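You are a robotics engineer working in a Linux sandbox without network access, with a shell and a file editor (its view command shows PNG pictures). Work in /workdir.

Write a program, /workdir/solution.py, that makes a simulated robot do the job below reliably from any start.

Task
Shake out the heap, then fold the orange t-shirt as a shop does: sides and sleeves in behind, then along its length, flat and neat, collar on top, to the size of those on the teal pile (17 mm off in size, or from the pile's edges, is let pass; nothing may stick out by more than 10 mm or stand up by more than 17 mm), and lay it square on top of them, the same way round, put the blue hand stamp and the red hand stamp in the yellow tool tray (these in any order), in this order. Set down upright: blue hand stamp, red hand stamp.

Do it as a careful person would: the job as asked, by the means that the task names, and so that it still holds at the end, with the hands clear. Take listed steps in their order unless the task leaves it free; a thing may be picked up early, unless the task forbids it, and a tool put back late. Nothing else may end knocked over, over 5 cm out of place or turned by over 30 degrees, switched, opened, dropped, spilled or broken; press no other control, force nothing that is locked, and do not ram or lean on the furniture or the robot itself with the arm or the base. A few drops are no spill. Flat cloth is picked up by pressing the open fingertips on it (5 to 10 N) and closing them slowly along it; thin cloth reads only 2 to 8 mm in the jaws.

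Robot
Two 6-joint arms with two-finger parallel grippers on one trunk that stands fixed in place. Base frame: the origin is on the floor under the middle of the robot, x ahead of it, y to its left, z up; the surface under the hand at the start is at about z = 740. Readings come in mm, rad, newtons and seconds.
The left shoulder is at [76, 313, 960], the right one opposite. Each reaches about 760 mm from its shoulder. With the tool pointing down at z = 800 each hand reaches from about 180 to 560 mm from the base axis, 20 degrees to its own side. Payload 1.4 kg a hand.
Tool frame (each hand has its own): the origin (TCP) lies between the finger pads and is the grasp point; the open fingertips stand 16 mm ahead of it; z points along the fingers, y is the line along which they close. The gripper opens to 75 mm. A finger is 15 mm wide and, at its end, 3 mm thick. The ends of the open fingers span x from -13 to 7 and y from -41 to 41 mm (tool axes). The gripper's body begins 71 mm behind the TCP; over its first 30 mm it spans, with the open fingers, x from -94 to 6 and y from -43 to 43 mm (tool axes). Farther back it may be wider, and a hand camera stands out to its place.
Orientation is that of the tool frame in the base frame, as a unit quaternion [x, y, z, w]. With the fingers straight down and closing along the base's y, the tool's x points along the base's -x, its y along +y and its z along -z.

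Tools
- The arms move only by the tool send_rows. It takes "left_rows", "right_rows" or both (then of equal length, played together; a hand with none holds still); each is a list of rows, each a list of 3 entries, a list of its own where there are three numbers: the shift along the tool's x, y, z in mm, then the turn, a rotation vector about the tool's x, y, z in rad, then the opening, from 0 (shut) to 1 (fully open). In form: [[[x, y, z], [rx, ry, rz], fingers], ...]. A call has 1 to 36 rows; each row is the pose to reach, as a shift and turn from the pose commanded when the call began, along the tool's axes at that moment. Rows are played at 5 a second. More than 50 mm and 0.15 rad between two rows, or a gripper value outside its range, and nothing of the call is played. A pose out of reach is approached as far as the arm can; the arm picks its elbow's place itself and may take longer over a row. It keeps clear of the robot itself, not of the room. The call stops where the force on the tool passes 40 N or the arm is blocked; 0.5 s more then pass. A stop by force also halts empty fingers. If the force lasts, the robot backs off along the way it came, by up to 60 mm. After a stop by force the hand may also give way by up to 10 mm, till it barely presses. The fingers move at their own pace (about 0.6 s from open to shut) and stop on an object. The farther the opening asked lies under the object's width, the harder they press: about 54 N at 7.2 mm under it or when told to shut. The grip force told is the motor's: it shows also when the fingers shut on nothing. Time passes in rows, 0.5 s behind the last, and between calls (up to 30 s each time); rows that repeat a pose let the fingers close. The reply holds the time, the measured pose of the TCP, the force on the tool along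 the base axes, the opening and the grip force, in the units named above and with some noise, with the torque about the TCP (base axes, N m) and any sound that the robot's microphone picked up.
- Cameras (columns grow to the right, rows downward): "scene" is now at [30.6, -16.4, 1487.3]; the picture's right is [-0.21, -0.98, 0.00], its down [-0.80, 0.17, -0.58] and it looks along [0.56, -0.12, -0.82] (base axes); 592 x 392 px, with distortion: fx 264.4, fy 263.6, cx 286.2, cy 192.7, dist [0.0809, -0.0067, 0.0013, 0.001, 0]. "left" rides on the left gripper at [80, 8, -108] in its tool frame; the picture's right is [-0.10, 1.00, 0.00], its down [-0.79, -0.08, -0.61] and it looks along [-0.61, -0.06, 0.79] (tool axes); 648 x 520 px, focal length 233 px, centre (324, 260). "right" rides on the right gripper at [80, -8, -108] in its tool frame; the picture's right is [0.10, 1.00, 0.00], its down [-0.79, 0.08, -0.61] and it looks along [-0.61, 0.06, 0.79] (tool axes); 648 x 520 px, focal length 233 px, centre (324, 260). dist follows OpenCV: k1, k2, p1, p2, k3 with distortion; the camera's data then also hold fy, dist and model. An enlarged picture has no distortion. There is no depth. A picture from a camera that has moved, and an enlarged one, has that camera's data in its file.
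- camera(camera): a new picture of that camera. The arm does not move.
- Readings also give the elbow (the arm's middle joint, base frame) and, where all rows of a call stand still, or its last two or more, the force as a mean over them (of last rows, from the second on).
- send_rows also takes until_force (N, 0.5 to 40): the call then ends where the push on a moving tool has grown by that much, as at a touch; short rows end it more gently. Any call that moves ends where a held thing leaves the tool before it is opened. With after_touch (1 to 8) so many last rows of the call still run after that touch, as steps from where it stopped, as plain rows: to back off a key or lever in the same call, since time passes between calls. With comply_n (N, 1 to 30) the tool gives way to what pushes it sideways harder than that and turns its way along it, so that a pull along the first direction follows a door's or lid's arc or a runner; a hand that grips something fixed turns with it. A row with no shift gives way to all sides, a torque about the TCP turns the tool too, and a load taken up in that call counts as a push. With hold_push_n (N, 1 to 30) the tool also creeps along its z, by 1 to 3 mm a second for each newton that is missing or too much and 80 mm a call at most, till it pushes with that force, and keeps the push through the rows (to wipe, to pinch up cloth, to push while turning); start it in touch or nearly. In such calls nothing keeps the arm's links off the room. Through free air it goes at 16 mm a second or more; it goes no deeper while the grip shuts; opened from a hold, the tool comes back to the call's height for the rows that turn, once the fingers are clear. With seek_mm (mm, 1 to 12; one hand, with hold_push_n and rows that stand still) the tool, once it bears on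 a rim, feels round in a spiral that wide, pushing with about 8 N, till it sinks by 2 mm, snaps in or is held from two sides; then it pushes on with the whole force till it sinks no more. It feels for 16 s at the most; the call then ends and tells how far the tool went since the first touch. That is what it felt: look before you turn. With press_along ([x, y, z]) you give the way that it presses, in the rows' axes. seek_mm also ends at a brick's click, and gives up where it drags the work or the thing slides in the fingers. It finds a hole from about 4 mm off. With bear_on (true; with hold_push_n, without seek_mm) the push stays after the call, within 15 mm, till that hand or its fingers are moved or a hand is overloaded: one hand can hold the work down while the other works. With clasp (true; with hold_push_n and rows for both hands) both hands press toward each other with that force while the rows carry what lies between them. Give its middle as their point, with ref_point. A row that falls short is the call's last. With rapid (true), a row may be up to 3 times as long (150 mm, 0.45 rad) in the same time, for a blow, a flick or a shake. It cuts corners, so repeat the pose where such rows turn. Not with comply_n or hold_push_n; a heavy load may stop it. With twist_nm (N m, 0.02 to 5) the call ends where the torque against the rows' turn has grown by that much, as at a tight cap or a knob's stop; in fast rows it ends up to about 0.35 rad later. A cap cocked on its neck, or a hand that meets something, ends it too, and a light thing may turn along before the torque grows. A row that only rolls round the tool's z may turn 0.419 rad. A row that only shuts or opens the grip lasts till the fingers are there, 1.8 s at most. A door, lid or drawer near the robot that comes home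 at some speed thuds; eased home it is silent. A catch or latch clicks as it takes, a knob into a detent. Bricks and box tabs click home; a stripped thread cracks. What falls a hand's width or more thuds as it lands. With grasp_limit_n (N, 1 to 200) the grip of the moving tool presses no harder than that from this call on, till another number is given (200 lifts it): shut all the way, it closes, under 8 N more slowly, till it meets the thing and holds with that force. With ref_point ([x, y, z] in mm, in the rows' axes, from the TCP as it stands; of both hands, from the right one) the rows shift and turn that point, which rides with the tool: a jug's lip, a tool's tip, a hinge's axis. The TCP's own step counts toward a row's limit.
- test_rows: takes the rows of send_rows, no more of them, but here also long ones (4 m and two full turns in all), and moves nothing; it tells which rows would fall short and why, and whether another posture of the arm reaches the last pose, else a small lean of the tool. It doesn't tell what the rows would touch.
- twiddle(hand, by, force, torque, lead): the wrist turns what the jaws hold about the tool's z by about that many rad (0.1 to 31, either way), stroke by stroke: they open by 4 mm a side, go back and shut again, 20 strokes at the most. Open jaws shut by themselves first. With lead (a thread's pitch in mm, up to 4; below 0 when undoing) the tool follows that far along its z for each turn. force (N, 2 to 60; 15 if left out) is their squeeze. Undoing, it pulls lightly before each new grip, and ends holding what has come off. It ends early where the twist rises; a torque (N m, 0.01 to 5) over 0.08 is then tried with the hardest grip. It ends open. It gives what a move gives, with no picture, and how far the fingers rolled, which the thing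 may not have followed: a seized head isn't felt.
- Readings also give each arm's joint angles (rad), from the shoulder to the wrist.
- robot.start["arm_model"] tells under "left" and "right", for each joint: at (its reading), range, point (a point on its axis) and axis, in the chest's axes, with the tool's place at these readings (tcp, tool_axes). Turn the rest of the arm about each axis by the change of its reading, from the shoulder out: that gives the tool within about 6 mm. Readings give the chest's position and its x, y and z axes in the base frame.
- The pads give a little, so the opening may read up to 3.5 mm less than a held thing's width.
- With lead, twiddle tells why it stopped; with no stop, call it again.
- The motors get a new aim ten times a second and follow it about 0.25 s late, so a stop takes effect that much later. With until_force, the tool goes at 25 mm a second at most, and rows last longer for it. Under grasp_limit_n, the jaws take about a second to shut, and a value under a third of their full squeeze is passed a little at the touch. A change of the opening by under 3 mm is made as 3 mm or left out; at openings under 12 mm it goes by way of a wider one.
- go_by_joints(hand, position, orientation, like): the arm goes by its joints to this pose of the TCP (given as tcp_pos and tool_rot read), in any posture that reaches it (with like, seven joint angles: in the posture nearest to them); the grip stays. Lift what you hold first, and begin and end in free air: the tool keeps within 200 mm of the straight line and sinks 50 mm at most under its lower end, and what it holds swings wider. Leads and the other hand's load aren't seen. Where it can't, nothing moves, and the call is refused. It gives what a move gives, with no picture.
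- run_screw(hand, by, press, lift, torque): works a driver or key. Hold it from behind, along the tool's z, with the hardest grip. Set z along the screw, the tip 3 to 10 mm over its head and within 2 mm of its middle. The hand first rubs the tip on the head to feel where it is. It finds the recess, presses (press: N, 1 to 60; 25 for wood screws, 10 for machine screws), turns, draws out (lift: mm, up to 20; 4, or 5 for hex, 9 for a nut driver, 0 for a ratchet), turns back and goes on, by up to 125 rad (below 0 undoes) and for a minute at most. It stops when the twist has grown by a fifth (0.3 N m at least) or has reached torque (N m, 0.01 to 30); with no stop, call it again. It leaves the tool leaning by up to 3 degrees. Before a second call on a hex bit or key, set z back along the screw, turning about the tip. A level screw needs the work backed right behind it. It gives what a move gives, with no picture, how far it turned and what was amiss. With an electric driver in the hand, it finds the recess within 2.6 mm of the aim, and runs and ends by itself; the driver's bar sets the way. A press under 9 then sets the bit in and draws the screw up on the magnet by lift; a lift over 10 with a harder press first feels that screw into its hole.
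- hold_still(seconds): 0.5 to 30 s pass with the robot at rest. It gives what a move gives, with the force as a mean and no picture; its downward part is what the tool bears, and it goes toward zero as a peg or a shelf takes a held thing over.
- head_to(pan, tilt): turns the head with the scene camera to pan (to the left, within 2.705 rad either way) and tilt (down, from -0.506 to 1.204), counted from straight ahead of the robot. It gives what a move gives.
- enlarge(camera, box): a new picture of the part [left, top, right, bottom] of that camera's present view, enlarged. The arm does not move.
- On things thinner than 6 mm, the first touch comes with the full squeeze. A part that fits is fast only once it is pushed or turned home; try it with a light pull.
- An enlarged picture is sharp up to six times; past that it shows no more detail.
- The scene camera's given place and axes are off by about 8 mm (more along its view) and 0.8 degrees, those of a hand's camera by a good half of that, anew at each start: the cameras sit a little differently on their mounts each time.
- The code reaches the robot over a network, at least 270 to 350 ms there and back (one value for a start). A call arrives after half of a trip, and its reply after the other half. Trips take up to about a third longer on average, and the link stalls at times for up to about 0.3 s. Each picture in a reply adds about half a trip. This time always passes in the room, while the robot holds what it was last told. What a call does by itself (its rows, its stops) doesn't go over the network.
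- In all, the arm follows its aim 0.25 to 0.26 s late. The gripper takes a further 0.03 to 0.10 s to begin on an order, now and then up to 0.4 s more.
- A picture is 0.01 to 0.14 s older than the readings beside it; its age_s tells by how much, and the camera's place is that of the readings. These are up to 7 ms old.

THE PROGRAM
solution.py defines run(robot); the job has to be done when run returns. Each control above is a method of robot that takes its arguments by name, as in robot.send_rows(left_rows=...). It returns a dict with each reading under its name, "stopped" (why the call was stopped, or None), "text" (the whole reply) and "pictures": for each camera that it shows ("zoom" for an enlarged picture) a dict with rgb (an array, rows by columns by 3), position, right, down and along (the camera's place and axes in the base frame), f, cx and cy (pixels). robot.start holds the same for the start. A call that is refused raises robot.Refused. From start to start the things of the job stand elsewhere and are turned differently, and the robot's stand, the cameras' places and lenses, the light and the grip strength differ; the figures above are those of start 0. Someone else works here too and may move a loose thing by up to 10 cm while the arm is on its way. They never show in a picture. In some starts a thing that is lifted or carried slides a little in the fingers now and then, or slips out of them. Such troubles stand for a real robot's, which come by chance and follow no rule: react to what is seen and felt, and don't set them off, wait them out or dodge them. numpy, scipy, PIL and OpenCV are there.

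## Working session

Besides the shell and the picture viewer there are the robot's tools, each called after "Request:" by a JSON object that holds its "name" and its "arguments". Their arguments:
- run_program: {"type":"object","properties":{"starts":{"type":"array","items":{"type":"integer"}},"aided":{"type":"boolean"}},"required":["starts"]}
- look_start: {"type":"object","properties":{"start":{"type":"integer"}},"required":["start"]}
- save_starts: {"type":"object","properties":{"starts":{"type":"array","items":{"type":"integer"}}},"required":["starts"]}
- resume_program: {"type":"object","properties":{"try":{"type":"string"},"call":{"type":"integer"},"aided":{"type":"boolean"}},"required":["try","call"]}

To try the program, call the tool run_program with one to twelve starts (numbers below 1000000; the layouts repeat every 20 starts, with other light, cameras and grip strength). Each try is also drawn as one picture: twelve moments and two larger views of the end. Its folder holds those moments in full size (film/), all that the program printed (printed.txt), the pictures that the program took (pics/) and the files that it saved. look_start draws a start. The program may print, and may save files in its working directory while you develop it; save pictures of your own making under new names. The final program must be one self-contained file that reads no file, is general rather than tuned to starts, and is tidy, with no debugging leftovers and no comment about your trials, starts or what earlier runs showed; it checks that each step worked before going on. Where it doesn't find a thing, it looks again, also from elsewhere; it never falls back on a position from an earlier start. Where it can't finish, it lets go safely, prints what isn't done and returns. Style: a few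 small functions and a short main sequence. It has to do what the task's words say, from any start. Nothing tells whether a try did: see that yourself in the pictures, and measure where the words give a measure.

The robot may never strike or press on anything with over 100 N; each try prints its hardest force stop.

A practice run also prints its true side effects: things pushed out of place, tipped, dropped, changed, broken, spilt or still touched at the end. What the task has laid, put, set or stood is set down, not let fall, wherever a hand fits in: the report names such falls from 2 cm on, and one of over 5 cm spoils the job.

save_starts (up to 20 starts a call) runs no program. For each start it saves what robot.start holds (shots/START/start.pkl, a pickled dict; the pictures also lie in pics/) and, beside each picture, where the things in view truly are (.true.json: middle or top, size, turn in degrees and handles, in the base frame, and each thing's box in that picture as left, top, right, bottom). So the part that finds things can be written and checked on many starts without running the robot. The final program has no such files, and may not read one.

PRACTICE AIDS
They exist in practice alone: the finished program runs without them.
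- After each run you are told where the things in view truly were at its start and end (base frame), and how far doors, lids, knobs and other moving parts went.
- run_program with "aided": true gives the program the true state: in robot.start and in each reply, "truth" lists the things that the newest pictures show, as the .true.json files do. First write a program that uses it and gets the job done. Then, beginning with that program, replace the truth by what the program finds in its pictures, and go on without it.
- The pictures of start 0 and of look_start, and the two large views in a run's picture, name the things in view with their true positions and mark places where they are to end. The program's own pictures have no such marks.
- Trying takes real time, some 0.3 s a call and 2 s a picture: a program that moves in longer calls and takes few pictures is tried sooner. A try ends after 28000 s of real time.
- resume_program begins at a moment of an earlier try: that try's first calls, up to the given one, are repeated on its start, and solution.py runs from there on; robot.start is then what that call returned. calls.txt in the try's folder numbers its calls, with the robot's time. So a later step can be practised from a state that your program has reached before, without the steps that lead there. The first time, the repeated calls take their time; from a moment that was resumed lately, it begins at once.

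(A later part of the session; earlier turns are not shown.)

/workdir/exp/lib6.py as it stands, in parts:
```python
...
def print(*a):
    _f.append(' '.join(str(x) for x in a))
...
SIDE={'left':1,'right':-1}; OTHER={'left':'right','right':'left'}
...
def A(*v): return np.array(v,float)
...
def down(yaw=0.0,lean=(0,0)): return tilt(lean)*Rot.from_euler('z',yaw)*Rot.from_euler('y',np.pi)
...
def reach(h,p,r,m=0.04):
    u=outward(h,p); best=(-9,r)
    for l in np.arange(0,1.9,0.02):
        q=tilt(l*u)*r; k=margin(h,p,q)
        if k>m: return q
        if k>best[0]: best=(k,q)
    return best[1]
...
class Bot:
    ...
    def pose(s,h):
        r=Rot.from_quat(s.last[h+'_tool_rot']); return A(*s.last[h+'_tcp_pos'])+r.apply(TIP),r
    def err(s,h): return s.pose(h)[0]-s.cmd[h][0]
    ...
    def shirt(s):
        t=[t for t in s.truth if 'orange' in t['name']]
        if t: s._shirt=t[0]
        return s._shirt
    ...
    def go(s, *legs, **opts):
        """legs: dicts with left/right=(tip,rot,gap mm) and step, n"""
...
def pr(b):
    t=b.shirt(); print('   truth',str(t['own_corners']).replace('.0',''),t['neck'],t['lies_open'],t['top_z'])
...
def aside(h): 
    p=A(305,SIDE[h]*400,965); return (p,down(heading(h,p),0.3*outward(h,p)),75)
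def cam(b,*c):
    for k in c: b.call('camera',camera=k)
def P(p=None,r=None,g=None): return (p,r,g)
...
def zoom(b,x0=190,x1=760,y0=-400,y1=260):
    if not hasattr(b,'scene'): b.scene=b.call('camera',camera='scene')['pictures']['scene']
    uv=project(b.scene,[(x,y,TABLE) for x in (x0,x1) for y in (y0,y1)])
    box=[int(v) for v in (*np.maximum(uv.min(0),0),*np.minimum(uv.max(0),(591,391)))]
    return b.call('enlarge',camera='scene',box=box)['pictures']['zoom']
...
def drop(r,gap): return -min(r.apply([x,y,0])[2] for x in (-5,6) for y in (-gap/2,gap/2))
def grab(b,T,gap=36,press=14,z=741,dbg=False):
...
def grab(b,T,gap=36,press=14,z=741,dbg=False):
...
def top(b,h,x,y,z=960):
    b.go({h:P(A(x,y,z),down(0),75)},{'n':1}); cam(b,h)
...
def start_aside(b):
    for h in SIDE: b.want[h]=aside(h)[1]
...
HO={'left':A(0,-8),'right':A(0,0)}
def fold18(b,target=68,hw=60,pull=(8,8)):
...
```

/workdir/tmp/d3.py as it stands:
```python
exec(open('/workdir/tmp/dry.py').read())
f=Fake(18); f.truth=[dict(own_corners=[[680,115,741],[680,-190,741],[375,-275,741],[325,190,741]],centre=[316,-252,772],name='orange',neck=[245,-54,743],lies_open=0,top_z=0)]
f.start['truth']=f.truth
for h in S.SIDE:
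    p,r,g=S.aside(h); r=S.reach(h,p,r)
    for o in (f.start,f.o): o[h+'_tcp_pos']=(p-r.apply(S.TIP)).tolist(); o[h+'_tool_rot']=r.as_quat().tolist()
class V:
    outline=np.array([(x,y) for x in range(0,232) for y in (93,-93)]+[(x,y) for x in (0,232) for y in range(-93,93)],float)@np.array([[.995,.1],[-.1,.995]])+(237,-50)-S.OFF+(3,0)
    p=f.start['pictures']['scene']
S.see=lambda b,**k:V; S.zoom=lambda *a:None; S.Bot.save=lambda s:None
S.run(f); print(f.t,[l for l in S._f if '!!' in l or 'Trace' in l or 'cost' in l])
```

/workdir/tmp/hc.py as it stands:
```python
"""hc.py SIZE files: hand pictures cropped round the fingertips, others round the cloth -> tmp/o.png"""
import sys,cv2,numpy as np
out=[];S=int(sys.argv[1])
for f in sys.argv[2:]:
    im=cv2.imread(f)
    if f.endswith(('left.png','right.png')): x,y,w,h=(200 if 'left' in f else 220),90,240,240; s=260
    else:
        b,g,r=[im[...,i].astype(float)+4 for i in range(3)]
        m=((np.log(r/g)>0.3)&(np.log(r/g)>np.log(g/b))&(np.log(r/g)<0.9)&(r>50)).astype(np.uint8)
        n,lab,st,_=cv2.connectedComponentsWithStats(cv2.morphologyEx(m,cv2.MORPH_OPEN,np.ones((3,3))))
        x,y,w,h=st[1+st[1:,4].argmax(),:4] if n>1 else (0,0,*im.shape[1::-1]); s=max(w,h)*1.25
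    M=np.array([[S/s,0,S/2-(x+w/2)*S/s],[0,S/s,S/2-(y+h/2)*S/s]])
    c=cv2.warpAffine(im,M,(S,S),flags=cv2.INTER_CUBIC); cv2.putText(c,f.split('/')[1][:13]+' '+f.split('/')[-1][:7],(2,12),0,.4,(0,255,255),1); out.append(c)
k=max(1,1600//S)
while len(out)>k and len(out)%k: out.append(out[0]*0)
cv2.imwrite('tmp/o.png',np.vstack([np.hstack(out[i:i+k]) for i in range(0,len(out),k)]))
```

```bash
cd /workdir; R=$(ls -d runs/*|tail -1); cut -c1-220 $R/log.txt | grep -v send_rows | tail -24; python3 tmp/hc.py 320 $(ls $R/pics/*.png | sort | tail -n +2 | grep -v scene)
```

```text
    left cmd [291.  27. 776.] z [-0.1 -0.4 -0.9] err [7.3 2.3 4.2] F [-0.6  0.7  1.6] gap 69.6 0.0
    right cmd [ 304. -109.  776.] z [-0.2  0.4 -0.9] err [ 2.9 -2.   5.4] F [-0.8  0.   0.4] gap 70.0 0.0
    left cmd [284.  26. 743.] z [-0.1 -0.4 -0.9] err [ 8.1  1.3 10.4] F [ 0.3  3.  14.1] gap 69.6 0.2
    right cmd [ 300. -108.  745.] z [-0.2  0.4 -0.9] err [ 3.3 -1.9  6.9] F [ 0.6 -0.2  1.2] gap 70.0 0.2
    right cmd [ 300. -108.  740.] z [-0.2  0.4 -0.9] err [ 3.3 -1.7 11.1] F [-0.4 -2.4  7.6] gap 70.0 0.1
    left cmd [284.  26. 743.] z [-0.1 -0.4 -0.9] err [12.5 -8.2  9.8] F [0.2 0.7 3.9] gap 6.4 30.7
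    right cmd [ 300. -108.  740.] z [-0.2  0.4 -0.9] err [10.   6.7 10.2] F [-0.1 -0.4  4.4] gap 6.8 35.2
    left cmd [331.  34. 830.] z [-0.  -0.4 -0.9] err [ 1.2 -9.7 -0.9] F [-0.7 -1.7 -1.1] gap 6.2 30.8
    right cmd [ 345. -116.  830.] z [-0.1  0.4 -0.9] err [-2.9  9.5  1.9] F [-0.9  2.  -1.1] gap 6.8 34.6
    left cmd [ 424.   34. 1020.] z [ 0.1 -0.4 -0.9] err [  5.5 -11.7   3.5] F [-3.3 -0.5 -2.3] gap 6.0 29.5
    right cmd [ 432. -116. 1020.] z [ 0.1  0.4 -0.9] err [ 2.4 12.3  5.3] F [-2.3  1.2 -1.8] gap 6.8 34.6
   truth [[441, -7, 1038], [441, -67, 1026], [443, -21, 940], [418, -70, 940]] [385.0, -46.0, 1017.0] 0.11 1074.0
    left cmd [216. 385. 955.] z [ 0.1 -0.4 -0.9] err [ -2.4 -11.6   5. ] F [ 0.5 -2.9  0.5] gap 6.0 28.8
    right cmd [224. 235. 955.] z [ 0.1  0.5 -0.9] err [ 2.1 12.  18.5] F [-0.4  2.2  0.1] gap 6.8 34.2
   truth [[234, 347, 973], [238, 281, 969], [225, 329, 874], [204, 280, 872]] [180.0, 303.0, 960.0] 0.11 1014.0
    left cmd [378. 385. 812.] z [ 0.1 -0.4 -0.9] err [-9.2 -9.3  4.5] F [-1.2 -2.9  0.9] gap 6.0 28.9
    right cmd [386. 235. 812.] z [ 0.2  0.5 -0.8] err [-4.3 17.2 15.1] F [0.5 3.7 0.4] gap 6.8 34.2
    left cmd [ 300.  520. 1000.] z [ 0.  0. -1.] err [ 2.2  2.4 -1.9] F [1.7 2.2 0.9] gap 34.0 0.0
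    right cmd [ 305. -400.  965.] z [ 0.3 -0.1 -1. ] err [-4.1 -2.8  1.3] F [-1.7  0.8 -1.7] gap 75.0 0.1
   truth [[412, 349, 815], [411, 274, 816], [308, 329, 795], [300, 273, 806]] [392.0, 312.0, 813.0] 0.27 835.0
{'name': 'orange t-shirt', 'centre': [324.0, 300.0, 805.0], 'corners': [[252.0, 202.0, 799.0], [447.0, 237.0, 784.0], [420.0, 392.0, 811.0], [237.0, 390.0, 815.0]], 'top_z': 835.0, 'own_corners': [[412.0, 349.0, 815.0], 
    left cmd [360. 314. 980.] z [ 0.  0. -1.] err [-1.9  5.1  2.4] F [-2.7  0.4 -0.9] gap 75.0 0.1
```

View /workdir/tmp/o.png

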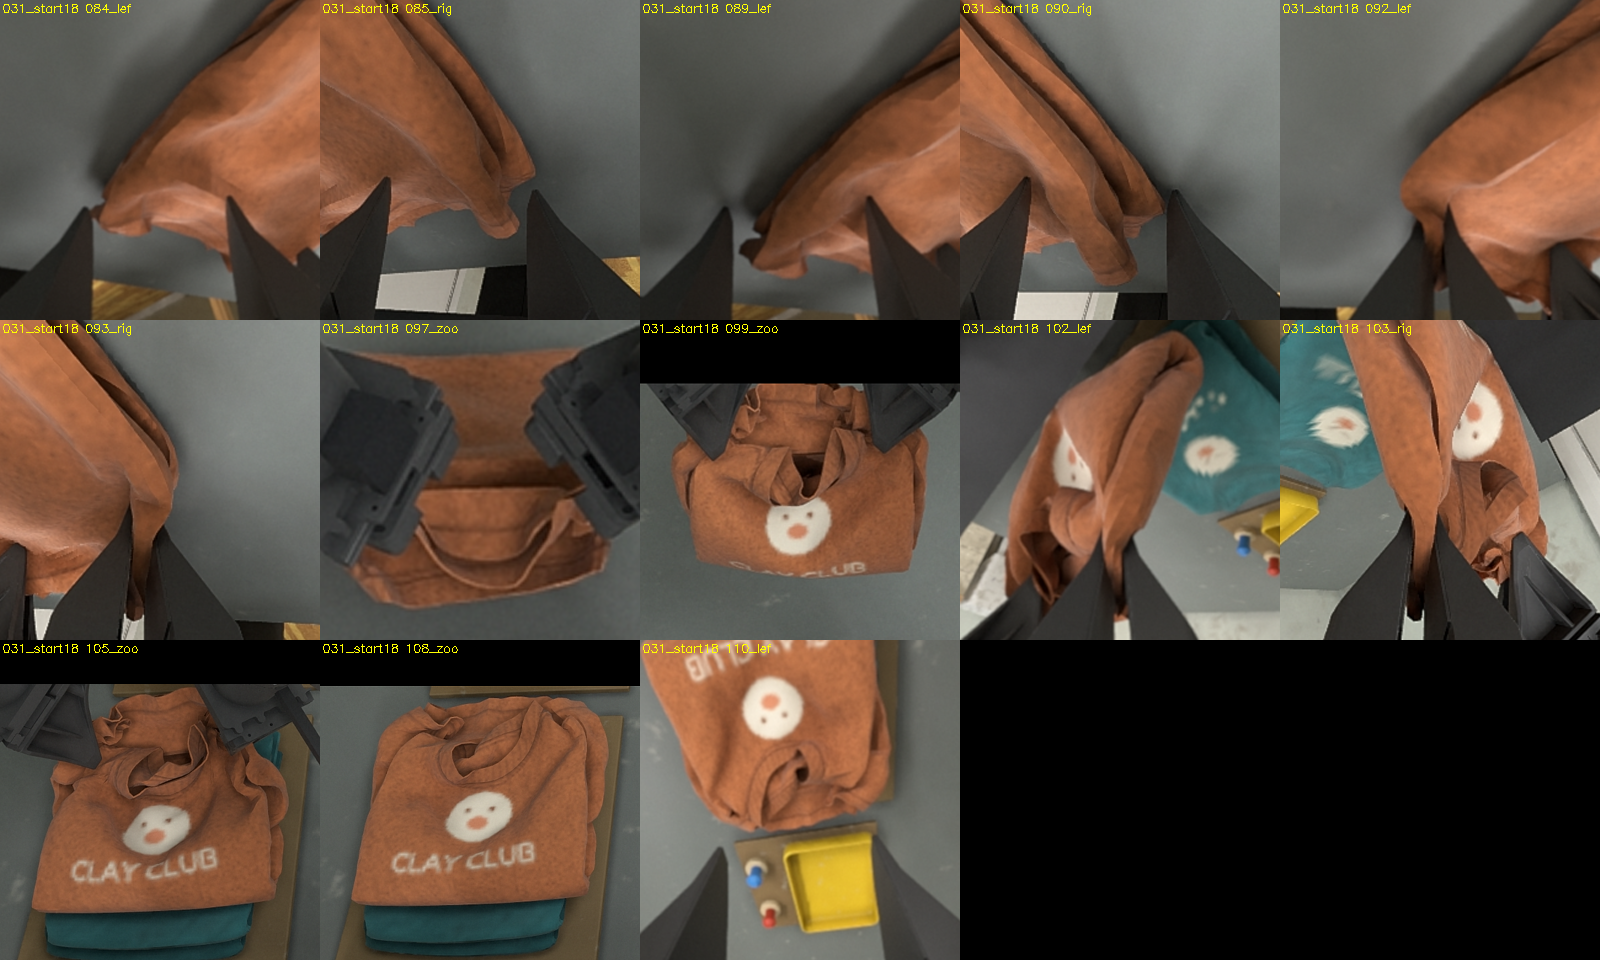

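```bash
cd /workdir; cat exp/lib6.py > solution.py; cat >> solution.py <<'EOF'
def main(b):
    start_aside(b); tn=0.09; O=A(229,-52); e=A(np.cos(tn),np.sin(tn)); n=A(-e[1],e[0])
    u0=56
    T={h:(O+u0*e+(2+SIDE[h]*60)*n+HO[h],-e) for h in SIDE}
    def rot(h,s,turn=tn,l=0.55): y=turn-SIDE[h]*1.57; return down(y,l*A(np.cos(y),np.sin(y))+s*A(np.cos(turn),np.sin(turn)))
    grab(b,T,gap=64,lift=0,z=744,dbg=True,R={h:rot(h,0.2) for h in SIDE},force=6); W=120+18
    def at(x,y,z,s,turn=0.05,**kw): return {**{h:P(A(x-SIDE[h]*W/2*np.sin(turn),y+SIDE[h]*W/2,z)+[*HO[h],0],rot(h,s,turn)) for h in SIDE},**kw}
    c=O+u0*e+2*n
    b.go(at(c[0]+10,c[1],790,0.3,tn),at(c[0]+40,c[1],830,.3,tn),{'n':1}); zoom(b)
    b.go(at(c[0]+70,c[1],890,.2,tn),at(c[0]+130,c[1],970,.1),at(c[0]+130,c[1],1030,0),{'n':1}); zoom(b); pr(b)
    for h in SIDE: b.want[h]=b.want[h]
    def at(x,y,z,s,yl,turn=0.05,**kw):
        l={h:P(A(x-SIDE[h]*W/2*np.sin(turn),y+SIDE[h]*W/2,z)+[*HO[h],0],rot(h,s,turn)) for h in SIDE}
        l['left']=P(l['left'][0],down(turn-yl,(s,-0.45))); return {**l,**kw}
    b.go(at(320,314,1020,0,1.2,step=35),at(225,314,1000,0,0.8,step=25),at(215,314,965,0,.8,step=25),{'n':1}); cam(b,'left','right'); pr(b)
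    b.go(at(245,314,950,0,.9,step=25),at(310,314,895,-.2,1.2,step=25),at(372,314,835,-.4,1.5,step=25),at(388,314,812,-.5,1.57,step=25),{'n':1}); zoom(b,190,480,170,470); cam(b,'left','right')
    b.go({h:P(g=30) for h in SIDE},{**{h:P(b.cmd[h][0]+[25,0,10]) for h in SIDE},'n':3},{h:P(b.cmd[h][0]+[30,SIDE[h]*26,140]) for h in SIDE},{'right':aside('right'),'left':P(A(300,520,1000),down(0.3))})
    zoom(b,190,480,170,470); pr(b); print(b.shirt()); top(b,'left',360,314,980)
EOF
python3 tmp/d3.py | head -20
```

```text
28.3 []
```

Request:
{"name": "resume_program", "arguments": {"try": "030_start18", "call": 57, "aided": true}}

```text
start 18: the program ran to its end; ended at 179 s after 26 calls; force stops 1, the hardest at 40 N; side effects: none; picture: runs/032_start18/film.png
truly, at the start (base frame, mm): orange t-shirt middle [334.0, -258.0, 772.0], its own corners (two of the hem, then the upper outer ends) [[330.0, -179.0, 741.0], [338.0, -251.0, 741.0], [236.0, -307.0, 741.0], [411.0, -203.0, 741.0]], the middle of its top edge [312.0, -342.0, 745.0], 21% lying open; blue hand stamp middle [531.0, 231.0, 771.0], turned -87.0 degrees; tray top [576.0, 347.0, 753.0], turned -87.0 degrees; red hand stamp middle [621.0, 235.0, 771.0], turned -87.0 degrees; folded teal t-shirt middle [324.0, 314.0, 780.0], turned -87.0 degrees; folded teal t-shirt middle [318.0, 319.0, 759.0], turned -89.0 degrees; shirt pile ware board middle [321.0, 317.0, 744.0], turned -88.0 degrees; yellow tool tray middle [576.0, 347.0, 764.0], turned -87.0 degrees; class ware board middle [577.0, 314.0, 744.0], turned -87.0 degrees
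truly, at the end (base frame, mm): orange t-shirt middle [301.0, 363.0, 810.0], its own corners (two of the hem, then the upper outer ends) [[422.0, 359.0, 808.0], [270.0, 370.0, 871.0], [330.0, 368.0, 795.0], [277.0, 327.0, 825.0]], the middle of its top edge [347.0, 379.0, 818.0], 19% lying open; blue hand stamp middle [531.0, 231.0, 771.0], turned -87.0 degrees; tray top [576.0, 347.0, 753.0], turned -87.0 degrees; red hand stamp middle [621.0, 235.0, 771.0], turned -87.0 degrees; folded teal t-shirt middle [324.0, 314.0, 780.0], turned -87.0 degrees; folded teal t-shirt middle [318.0, 319.0, 759.0], turned -89.0 degrees; shirt pile ware board middle [321.0, 317.0, 744.0], turned -88.0 degrees; yellow tool tray middle [576.0, 347.0, 764.0], turned -87.0 degrees; class ware board middle [577.0, 314.0, 744.0], turned -87.0 degrees
```

```bash
cd /workdir; R=$(ls -d runs/*|tail -1); cut -c1-220 $R/log.txt | grep -v send_rows | tail -24; python3 tmp/hc.py 320 $(ls $R/pics/*.png | sort | tail -n +2 | grep -v scene)
```

```text
    left cmd [279.   7. 775.] z [ 0.2 -0.5 -0.8] err [4.9 0.1 8.5] F [0.8 0.4 1.6] gap 63.6 0.0
    right cmd [ 290. -105.  775.] z [ 0.1  0.5 -0.8] err [ 5.6 -2.9  6.4] F [0.4 0.6 0.7] gap 64.0 0.0
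    left cmd [274.   8. 740.] z [ 0.2 -0.5 -0.8] err [ 5.2 -0.7 14.7] F [-2.9  7.2 20.2] gap 63.4 0.2
    right cmd [ 284. -104.  743.] z [ 0.1  0.5 -0.8] err [ 4.9 -1.1  7.6] F [ 0.5 -0.3  1.6] gap 64.0 0.2
    right cmd [ 284. -104.  738.] z [ 0.1  0.5 -0.8] err [ 4.5 -0.8 12.7] F [-1.2 -5.6 14.9] gap 64.0 0.1
    left cmd [279.   7. 753.] z [ 0.2 -0.5 -0.8] err [0. 0. 0.] F [-1.6  4.5 12.6] gap 23.6 0.4
    right cmd [ 290. -103.  750.] z [ 0.2  0.5 -0.8] err [0. 0. 0.] F [-1.8 -6.1 17.5] gap 55.6 0.0
    left cmd [318.  16. 830.] z [ 0.3 -0.5 -0.8] err [-5.7  2.4 -6.7] F [ 0.  -0.8 -1.5] gap 6.4 15.0
    right cmd [ 331. -114.  830.] z [ 0.2  0.5 -0.8] err [-6.4 -1.8 -4.7] F [-0.4  0.6 -1. ] gap 0.0 30.1
    left cmd [ 411.   16. 1030.] z [ 0.  -0.5 -0.9] err [-1.8 -0.  -1.3] F [-4.9  2.4 -3.6] gap 6.4 14.9
    right cmd [ 418. -114. 1030.] z [-0.   0.5 -0.9] err [ 0.8  1.4 -0.3] F [-2.5 -0.9 -1.6] gap 0.0 30.6
   truth [[409, 23, 1031], [361, 45, 933], [433, -2, 968], [389, -38, 918]] [394.0, 26.0, 992.0] 0.12 1060.0
    left cmd [212. 375. 965.] z [ 0.1 -0.4 -0.9] err [ 3.5 -2.2  3. ] F [ 0.6 -0.8  0.7] gap 6.2 13.7
    right cmd [218. 245. 965.] z [-0.   0.6 -0.8] err [ 0.9 -1.2  3.1] F [-0.8 -2.2 -0.8] gap 0.0 30.2
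   truth [[210, 375, 973], [160, 357, 873], [238, 377, 907], [232, 325, 854]] [190.0, 367.0, 934.0] 0.13 1004.0
    left cmd [385. 375. 812.] z [-0.4 -0.4 -0.8] err [-2.9 -0.4  3.3] F [-2.3 -0.9  1.1] gap 6.4 13.9
    right cmd [391. 245. 812.] z [-0.3  0.8 -0.5] err [-3.8  1.7  5.4] F [-2.3 -1.9  0.3] gap 0.0 30.2
    left cmd [ 300.  520. 1000.] z [ 0.  0. -1.] err [ 2.1 -4.6 -5.6] F [-0.3 -0.3 -1.5] gap 30.4 0.1
    right cmd [ 305. -400.  965.] z [ 0.3 -0.1 -1. ] err [-0.4 -0.1 -0.6] F [1.3 0.5 0.8] gap 75.0 0.0
   truth [[422, 359, 808], [270, 370, 871], [330, 368, 795], [277, 327, 825]] [347.0, 379.0, 818.0] 0.19 876.0
{'name': 'orange t-shirt', 'centre': [301.0, 363.0, 810.0], 'corners': [[413.0, 315.0, 797.0], [447.0, 382.0, 804.0], [268.0, 459.0, 760.0], [233.0, 299.0, 826.0]], 'top_z': 876.0, 'own_corners': [[422.0, 359.0, 808.0], 
    left cmd [360. 314. 980.] z [ 0.  0. -1.] err [-2.8  0.8  2.2] F [-1.7 -0.3 -0.7] gap 75.0 0.0
```

View /workdir/tmp/o.png

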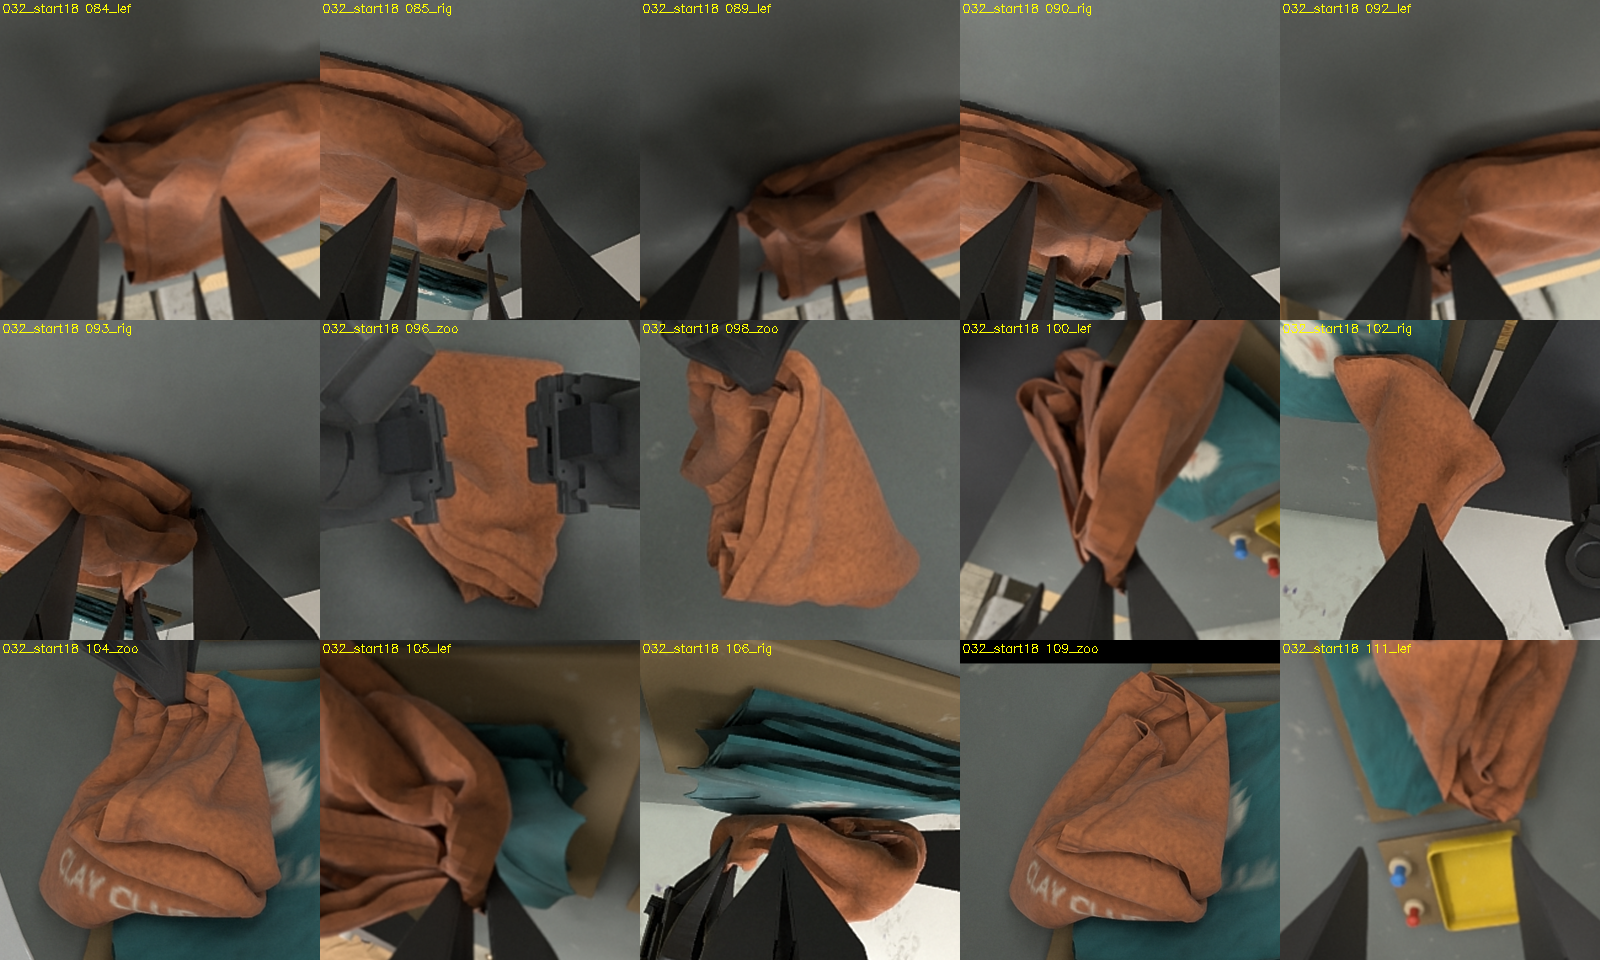

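```bash
cd /workdir; cat >> exp/lib6.py <<'EOF'
def pinch(b,T,R,gap=64,z=744,force=3,dbg=True):
    Z={h:z+drop(reach(h,A(*T[h][0],z),R[h]),gap) for h in T}
    b.go({h:P(A(*T[h][0],Z[h]+110),R[h],gap) for h in T},{h:P(A(*T[h][0],Z[h]+25)) for h in T},{'n':1})
    E={h:b.err(h)*[.8,.8,1] for h in T}
    b.go({h:P(A(*T[h][0],Z[h]+10)-E[h]) for h in T},{'n':1})
    for h in T:
        z0=b.pose(h)[0][2]; d=b.cmd[h][1].inv().apply([0,0,-1]).tolist()
        o=b.go({h:P(),'n':9},hold_push_n=force,press_along=d); print(o['text'].replace('\n',' | ')[:90])
        if dbg: cam(b,h)
        b.go(*[{h:P(g=gap*k)} for k in (.85,.7,.55,.4,.25,0)],{'n':2},hold_push_n=force,press_along=d)
        if dbg: cam(b,h)
        b.cmd[h]=(b.cmd[h][0]+[0,0,b.pose(h)[0][2]-z0-4],b.cmd[h][1])
EOF
sed -n '/^def main/,$p' solution.py | sed 's/grab(b,T,gap=64,lift=0,z=744,dbg=True,R={h:rot(h,0.2) for h in SIDE},force=6)/pinch(b,T,{h:rot(h,0.18) for h in SIDE})/; s/u0=56/u0=59/' > tmp/m.py; cat exp/lib6.py tmp/m.py > solution.py; python3 tmp/d3.py | head -20
```

```text
36.800000000000004 []
```

Request:
{"name": "resume_program", "arguments": {"try": "030_start18", "call": 57, "aided": true}}

```text
start 18: the program ran to its end; ended at 200 s after 26 calls; force stops 0; side effects: none; picture: runs/033_start18/film.png
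truly, at the start (base frame, mm): orange t-shirt middle [334.0, -258.0, 772.0], its own corners (two of the hem, then the upper outer ends) [[330.0, -179.0, 741.0], [338.0, -251.0, 741.0], [236.0, -307.0, 741.0], [411.0, -203.0, 741.0]], the middle of its top edge [312.0, -342.0, 745.0], 21% lying open; blue hand stamp middle [531.0, 231.0, 771.0], turned -87.0 degrees; tray top [576.0, 347.0, 753.0], turned -87.0 degrees; red hand stamp middle [621.0, 235.0, 771.0], turned -87.0 degrees; folded teal t-shirt middle [324.0, 314.0, 780.0], turned -87.0 degrees; folded teal t-shirt middle [318.0, 319.0, 759.0], turned -89.0 degrees; shirt pile ware board middle [321.0, 317.0, 744.0], turned -88.0 degrees; yellow tool tray middle [576.0, 347.0, 764.0], turned -87.0 degrees; class ware board middle [577.0, 314.0, 744.0], turned -87.0 degrees
truly, at the end (base frame, mm): orange t-shirt middle [336.0, 306.0, 802.0], its own corners (two of the hem, then the upper outer ends) [[438.0, 369.0, 803.0], [443.0, 274.0, 816.0], [332.0, 339.0, 795.0], [330.0, 271.0, 808.0]], the middle of its top edge [412.0, 308.0, 818.0], 28% lying open; blue hand stamp middle [531.0, 231.0, 771.0], turned -87.0 degrees; tray top [576.0, 347.0, 753.0], turned -87.0 degrees; red hand stamp middle [621.0, 235.0, 771.0], turned -87.0 degrees; folded teal t-shirt middle [324.0, 314.0, 780.0], turned -87.0 degrees; folded teal t-shirt middle [318.0, 319.0, 759.0], turned -89.0 degrees; shirt pile ware board middle [321.0, 317.0, 744.0], turned -88.0 degrees; yellow tool tray middle [576.0, 347.0, 764.0], turned -87.0 degrees; class ware board middle [577.0, 314.0, 744.0], turned -87.0 degrees
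```

```bash
cd /workdir; R=$(ls -d runs/*|tail -1); cut -c1-260 $R/log.txt | head -40; tail -5 $R/log.txt | cut -c1-220; python3 tmp/hc.py 320 $(ls $R/pics/*.png | sort | tail -n +2 | grep -v scene)
```

```text
[1] send_rows real 4.5s t=145.7 
    left cmd [282.   7. 778.] z [ 0.2 -0.5 -0.8] err [4.3 0.4 8. ] F [0.9 0.3 2.1] gap 63.6 0.0
    right cmd [ 293. -104.  778.] z [ 0.1  0.5 -0.8] err [ 5.6 -3.8  6.1] F [0.5 0.4 0.7] gap 64.0 0.0
[2] send_rows real 4.6s t=146.9 
    left cmd [279.   7. 755.] z [ 0.2 -0.5 -0.8] err [3.5 0.4 5.5] F [-0.2  0.3  0.9] gap 63.6 0.0
    right cmd [ 289. -101.  756.] z [ 0.1  0.5 -0.8] err [ 4.6 -2.9  7.2] F [ 0.  -0.4  1. ] gap 64.0 0.0
[3] send_rows real 9.4s t=149.5 
    left cmd [279.   7. 755.] z [ 0.2 -0.5 -0.8] err [ 3.6 -0.3 -0.3] F [-0.5  1.9  5.6] gap 63.6 0.0
time: 149.5 | left_tcp_pos: [278.8, 16.1, 766.6] | left_tool_rot: [0.641, 0.712, -0.118, 0
[5] send_rows real 34.3s t=157.5 
    left cmd [279.   7. 755.] z [ 0.2 -0.5 -0.8] err [10.5 -7.3 -1. ] F [-0.9  1.3  5. ] gap 7.6 17.2
[7] send_rows real 13.8s t=160.7 
    right cmd [ 289. -101.  756.] z [ 0.1  0.5 -0.8] err [ 5.5 -2.  -6.1] F [-0.4 -1.6  5.1] gap 64.0 0.1
time: 160.7 | left_tcp_pos: [285.3, 9.3, 765.6] | left_tool_rot: [0.639, 0.707, -0.118, 0.
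[9] send_rows real 67.7s t=173.8 
    right cmd [ 289. -101.  756.] z [ 0.1  0.5 -0.8] err [14.2  4.4 -5. ] F [-0.8 -1.3  5.4] gap 7.0 55.5
[11] send_rows real 11.4s t=176.2 
    left cmd [321.  16. 830.] z [ 0.3 -0.5 -0.8] err [ 3.5 -8.8 -2.5] F [ 0.  -1.6 -1.3] gap 7.0 14.7
    right cmd [ 334. -114.  830.] z [ 0.2  0.5 -0.8] err [-2.7  1.3 -2.2] F [-0.3  3.  -2. ] gap 6.8 56.7
[14] send_rows real 13.5s t=179.7 
    left cmd [ 414.   16. 1030.] z [ 0.  -0.5 -0.9] err [ 6.  -6.3  3.1] F [-2.2 -0.2 -1.8] gap 7.0 14.4
    right cmd [ 421. -114. 1030.] z [-0.   0.5 -0.9] err [1.2 0.8 0.1] F [-2.1  0.7 -2.2] gap 6.8 56.2
   truth [[419, 16, 1036], [415, -88, 1037], [439, -15, 968], [423, -88, 956]] [409.0, -51.0, 1027.0] 0.09 1072.0
[16] send_rows real 23.6s t=184.6 
    left cmd [212. 375. 965.] z [ 0.1 -0.4 -0.9] err [ 3.7 -4.2  3.1] F [-0.2 -1.7  0.5] gap 6.8 13.6
    right cmd [218. 245. 965.] z [-0.   0.6 -0.8] err [10.7  2.3  9. ] F [-0.1  0.3 -0.5] gap 6.8 56.5
   truth [[211, 372, 974], [222, 272, 973], [235, 348, 905], [228, 273, 891]] [209.0, 306.0, 965.0] 0.08 1007.0
[19] send_rows real 21.5s t=189.1 
    left cmd [385. 375. 812.] z [-0.4 -0.4 -0.8] err [-3.8 -7.1  5.5] F [-1.  -1.6  1.5] gap 6.8 13.5
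    right cmd [391. 245. 812.] z [-0.3  0.8 -0.5] err [ 0.7  4.  14.1] F [-1.4 -0.2  0.6] gap 6.8 56.2
[23] send_rows real 20.5s t=197.1 
    left cmd [ 300.  520. 1000.] z [ 0.  0. -1.] err [-0.9 -3.8 -7.4] F [-0.3 -1.1 -2.3] gap 29.8 0.1
    right cmd [ 305. -400.  965.] z [ 0.3 -0.1 -1. ] err [ 3.9 -1.2  2.1] F [-0.5  0.2 -0.9] gap 74.6 0.1
   truth [[438, 369, 803], [443, 274, 816], [332, 339, 795], [330, 271, 808]] [412.0, 308.0, 818.0] 0.28 834.0
{'name': 'orange t-shirt', 'centre': [336.0, 306.0, 802.0], 'corners': [[264.0, 205.0, 791.0], [453.0, 236.0, 780.0], [446.0, 404.0, 792.0], [233.0, 392.0, 812.0]], 'top_z': 834.0, 'own_corners': [[438.0, 369.0, 803.0], [443.0, 274.0, 816.0], [332.0, 339.0, 79
[25] send_rows real 1.2s t=199.7 
    left cmd [360. 314. 980.] z [ 0.  0. -1.] err [-1.9  0.5  1.5] F [-2.2  1.  -0.5] gap 75.0 0.1
    right cmd [ 305. -400.  965.] z [ 0.3 -0.1 -1. ] err [ 3.9 -1.2  2.1] F [-0.5  0.2 -0.9] gap 74.6 0.1
   truth [[438, 369, 803], [443, 274, 816], [332, 339, 795], [330, 271, 808]] [412.0, 308.0, 818.0] 0.28 834.0
{'name': 'orange t-shirt', 'centre': [336.0, 306.0, 802.0], 'corners': [[264.0, 205.0, 791.0], [453.0, 236.0, 780.0], [446.0, 404.0, 792.0], [233.0, 392.0, 812.0]], 'top_z': 834.0, 'own_corners': [[438.0, 369.0, 803.0], 
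[25] send_rows real 1.2s t=199.7 
    left cmd [360. 314. 980.] z [ 0.  0. -1.] err [-1.9  0.5  1.5] F [-2.2  1.  -0.5] gap 75.0 0.1
```

View /workdir/tmp/o.png

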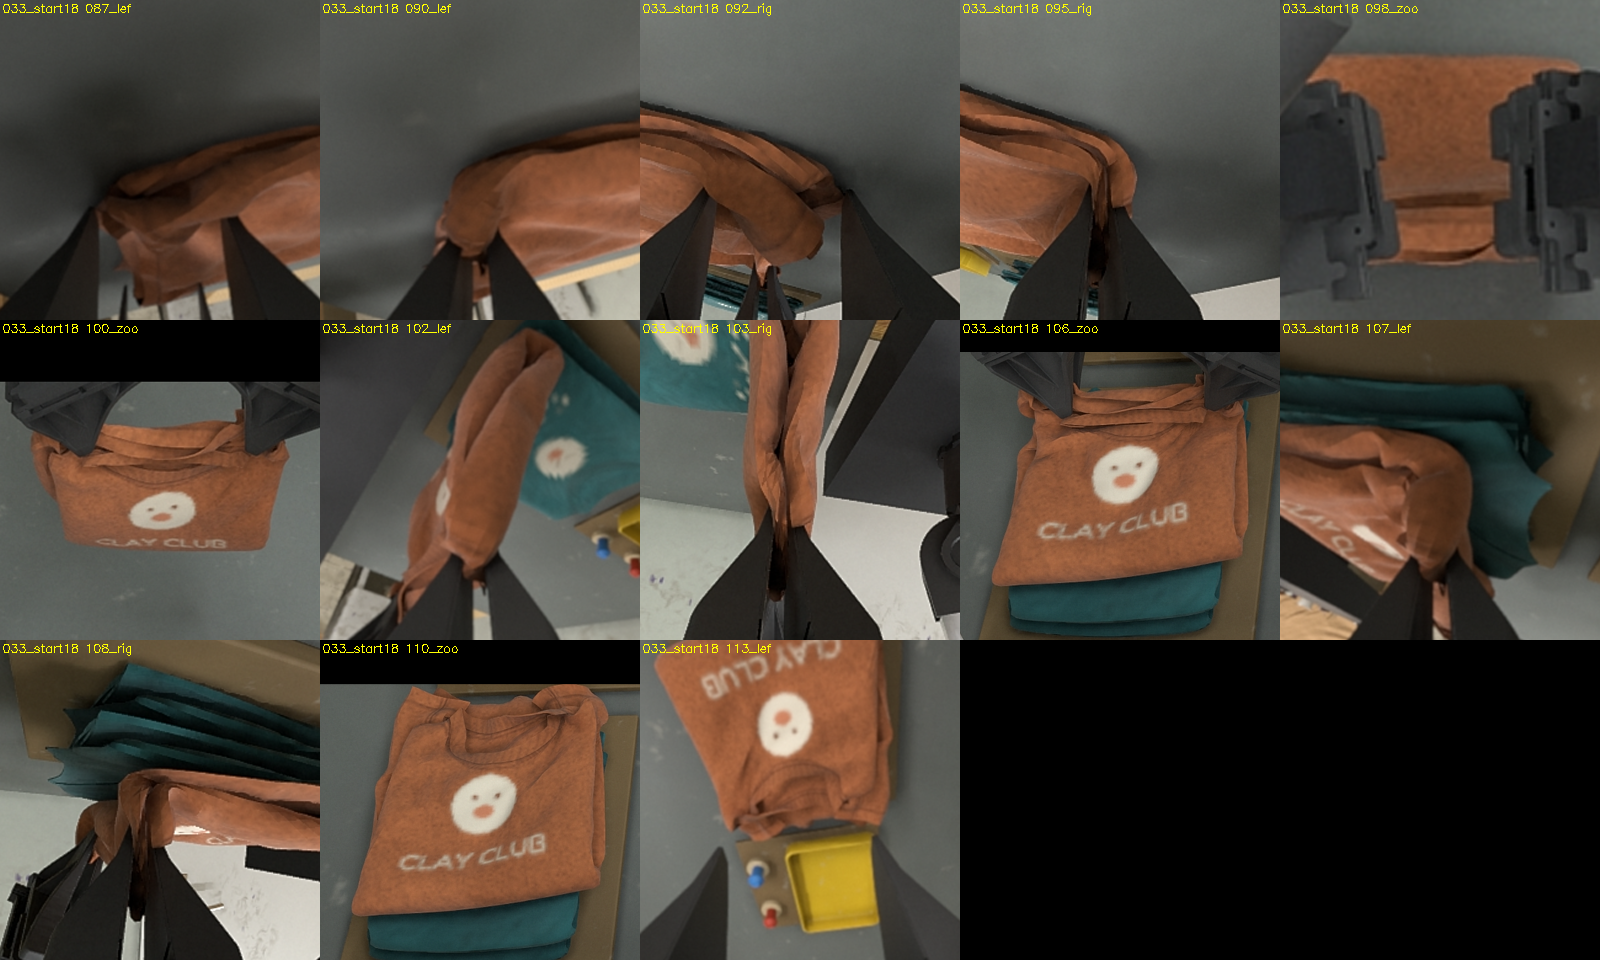

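```bash
cd /workdir; cat >> exp/lib6.py <<'EOF'
def transfer(b,O,e,n,tn,gap=38,tl=0.18,v=72,land=393):
    N=A(*b.shirt()['neck'][:2]); O=N-18*e
    u0=(v-50)*0.69-1+gap/2
    T={h:(O+u0*e+SIDE[h]*v*n+HO[h],-e) for h in SIDE}
    def rot(h,s,turn=tn,l=0.5): y=turn-SIDE[h]*1.57; return down(y,l*A(np.cos(y),np.sin(y))+s*A(np.cos(turn),np.sin(turn)))
    pinch(b,T,{h:rot(h,tl) for h in SIDE},gap=gap); W=2*v+14
    def at(x,y,z,s,yl=1.57,turn=0.05,**kw):
        l={h:P(A(x-SIDE[h]*W/2*np.sin(turn),y+SIDE[h]*W/2,z)+[*HO[h],0],rot(h,s,turn)) for h in SIDE}
        l['left']=P(l['left'][0],down(turn-yl,(s,-0.45))); return {**l,**kw}
    c=O+u0*e
    b.go(at(c[0]+10,c[1],790,0.3,turn=tn),at(c[0]+40,c[1],830,.3,turn=tn),at(c[0]+70,c[1],890,.2,turn=tn),at(c[0]+130,c[1],970,.1),at(c[0]+130,c[1],1040,0),{'n':1}); zoom(b); pr(b)
    b.go(at(320,314,1030,0,1.2,step=35),at(225,314,1010,0,0.8,step=25),at(212,314,975,0,.8,step=25),{'n':1}); cam(b,'left'); pr(b)
    b.go(at(240,314,958,0,.9,step=25),at(310,314,897,-.2,1.2,step=25),at(land-16,314,830,-.5,1.5,step=25),at(land,314,800,-.6,1.57,step=25),{'n':1}); zoom(b,190,480,170,470); cam(b,'left','right')
    b.go({h:P(g=26) for h in SIDE},{**{h:P(b.cmd[h][0]+[45,0,0]) for h in SIDE},'n':4},{h:P(b.cmd[h][0]+[50,SIDE[h]*26,140]) for h in SIDE},{'right':aside('right'),'left':P(A(300,520,1000),down(0.3))})
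    zoom(b,190,480,170,470); pr(b); print(b.shirt()); top(b,'left',360,314,980)
EOF
cat exp/lib6.py > solution.py; cat >> solution.py <<'EOF'
def main(b):
    O,e,n,tn,L,R,F,N=fold18(b,target=86,hw=63,pull=(8,10))
    transfer(b,O,e,n,tn)
EOF
python3 tmp/d3.py | grep -v "^call [23] "| head -20
```

```text
54.60000000000001 ['   pinch cost 0.36']
```

Request:
{"name": "resume_program", "arguments": {"try": "021_start18", "call": 49, "aided": true}}

```text
start 18: the program ran to its end; ended at 191 s after 30 calls; force stops 0; side effects: none; picture: runs/034_start18/film.png
truly, at the start (base frame, mm): orange t-shirt middle [334.0, -258.0, 772.0], its own corners (two of the hem, then the upper outer ends) [[330.0, -179.0, 741.0], [338.0, -251.0, 741.0], [236.0, -307.0, 741.0], [411.0, -203.0, 741.0]], the middle of its top edge [312.0, -342.0, 745.0], 21% lying open; blue hand stamp middle [531.0, 231.0, 771.0], turned -87.0 degrees; tray top [576.0, 347.0, 753.0], turned -87.0 degrees; red hand stamp middle [621.0, 235.0, 771.0], turned -87.0 degrees; folded teal t-shirt middle [324.0, 314.0, 780.0], turned -87.0 degrees; folded teal t-shirt middle [318.0, 319.0, 759.0], turned -89.0 degrees; shirt pile ware board middle [321.0, 317.0, 744.0], turned -88.0 degrees; yellow tool tray middle [576.0, 347.0, 764.0], turned -87.0 degrees; class ware board middle [577.0, 314.0, 744.0], turned -87.0 degrees
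truly, at the end (base frame, mm): orange t-shirt middle [284.0, 259.0, 807.0], its own corners (two of the hem, then the upper outer ends) [[177.0, 349.0, 817.0], [378.0, 268.0, 811.0], [276.0, 296.0, 824.0], [296.0, 237.0, 819.0]], the middle of its top edge [331.0, 207.0, 819.0], 20% lying open; blue hand stamp middle [531.0, 231.0, 771.0], turned -87.0 degrees; tray top [576.0, 347.0, 753.0], turned -87.0 degrees; red hand stamp middle [621.0, 235.0, 771.0], turned -87.0 degrees; folded teal t-shirt middle [324.0, 314.0, 780.0], turned -87.0 degrees; folded teal t-shirt middle [318.0, 319.0, 759.0], turned -89.0 degrees; shirt pile ware board middle [321.0, 317.0, 744.0], turned -88.0 degrees; yellow tool tray middle [576.0, 347.0, 764.0], turned -87.0 degrees; class ware board middle [577.0, 314.0, 744.0], turned -87.0 degrees
```

```bash
cd /workdir; R=$(ls -d runs/*|tail -1); grep -v "^time\|send_rows real.*[0-9] $" $R/log.txt | cut -c1-230 | tail -30; python3 tmp/hc.py 320 $(ls $R/pics/*.png | sort | tail -n +2 | grep -v scene)
```

```text
    right cmd [640. -77. 720.] z [ 0.4  0.5 -0.8] err [ 9.7 12.9 28.5] F [1.  0.1 4.6] gap 3.4 56.0
    left cmd [307.  37. 768.] z [-0.3 -0.4 -0.9] err [14.1 -6.6 14.3] F [ 0.4 -1.   0.9] gap 3.2 56.1
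    right cmd [ 321. -116.  768.] z [-0.4  0.4 -0.9] err [ 3.6 16.2  7.8] F [0.1 2.  0.1] gap 3.2 55.6
    left cmd [305. 400. 965.] z [ 0.3  0.1 -1. ] err [8.8 0.7 7.2] F [-0.6 -0.5 -0.7] gap 75.0 0.0
    right cmd [ 305. -400.  965.] z [ 0.3 -0.1 -1. ] err [-2.1  4.9 -0.9] F [-0.6  1.3 -1.8] gap 74.8 0.1
   area 44808
   truth [[285, 18, 752], [298, -95, 756], [350, -7, 760], [366, -76, 747]] [260.0, -48.0, 743.0] 0.29 786.0
106.49623709233015 -87.28649617879114 247.73130730908946 22.317352597740506 9.602260811219347
    left cmd [269.  17. 775.] z [ 0.2 -0.5 -0.9] err [ 8.1  0.2 12. ] F [ 0.6 -0.1  1.4] gap 38.0 0.1
    right cmd [ 282. -118.  775.] z [ 0.1  0.5 -0.9] err [-0.2  2.2  8.7] F [-1.6 -0.8  0.8] gap 37.8 0.0
    left cmd [262.  17. 748.] z [ 0.2 -0.5 -0.9] err [ 8.7  3.1 10.6] F [-0.3  1.   0.3] gap 38.0 0.0
    right cmd [ 282. -120.  751.] z [ 0.1  0.5 -0.9] err [-2.1  2.   7.1] F [-1.1  0.   1.6] gap 37.8 0.1
    left cmd [262.  17. 748.] z [ 0.2 -0.5 -0.9] err [8.7 2.5 3.7] F [-0.5  1.9  5.3] gap 38.0 0.1
    left cmd [262.  17. 748.] z [ 0.2 -0.5 -0.9] err [15.1 -5.   3.3] F [-0.6  1.   4.5] gap 0.8 52.4
    right cmd [ 282. -120.  751.] z [ 0.1  0.5 -0.9] err [-0.8  3.5 -4. ] F [-1.2 -0.9  5.4] gap 37.8 0.3
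    right cmd [ 282. -120.  751.] z [ 0.1  0.5 -0.9] err [ 9.4 11.3 -3.3] F [-0.8 -0.6  5.3] gap 8.4 6.7
    left cmd [ 401.   24. 1040.] z [ 0.  -0.5 -0.9] err [ 0.6 -0.9  9.1] F [-2.9  0.6 -2.4] gap 0.8 52.2
    right cmd [ 409. -126. 1040.] z [ 0.   0.5 -0.9] err [-4.1  1.4  0.6] F [-2.7  0.3 -1.1] gap 4.0 43.9
   truth [[400, 14, 1034], [406, -100, 1026], [371, -44, 934], [407, -107, 939]] [393.0, -140.0, 979.0] 0.15 1048.0
[21] send_rows real 19.1s t=175.6 ['stopped in row 16 (left hand): the held thing left the tool; the commanded pose is now the measured one']
    left cmd [ 229.  385. 1014.] z [ 0.3 -0.3 -0.9] err [0. 0. 0.] F [-0.6  0.3 -0.8] gap 0.0 35.5
    right cmd [ 227.  232. 1001.] z [ 0.   0.6 -0.8] err [0. 0. 0.] F [-0.4  0.  -1.2] gap 3.8 43.7
   truth [[164, 327, 777], [227, 256, 976], [209, 307, 877], [232, 247, 890]] [208.0, 217.0, 931.0] 0.16 998.0
    left cmd [389. 385. 800.] z [-0.4 -0.4 -0.8] err [1.9 0.3 2. ] F [-2.1 -0.2 -0.1] gap 0.0 35.4
    right cmd [397. 235. 800.] z [-0.3  0.8 -0.5] err [-3.5  5.  20.6] F [-1.5  0.5  0.9] gap 3.8 44.1
    left cmd [ 300.  520. 1000.] z [ 0.  0. -1.] err [ 1.4 -1.1 -2.8] F [1.4 2.  1.2] gap 26.0 0.1
    right cmd [ 305. -400.  965.] z [ 0.3 -0.1 -1. ] err [-3.3  1.7 -1.4] F [ 1.6  0.2 -0.6] gap 75.0 0.0
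   truth [[177, 349, 817], [378, 268, 811], [276, 296, 824], [296, 237, 819]] [331.0, 207.0, 819.0] 0.2 843.0
{'name': 'orange t-shirt', 'centre': [284.0, 259.0, 807.0], 'corners': [[287.0, 167.0, 780.0], [408.0, 232.0, 801.0], [236.0, 381.0, 797.0], [177.0, 349.0, 817.0]], 'top_z': 843.0, 'own_corners': [[177.0, 349.0, 817.0], [378.0, 26
    left cmd [360. 314. 980.] z [ 0.  0. -1.] err [-4.1  0.3  2.1] F [-1.7 -0.4 -1.1] gap 75.0 0.0
```

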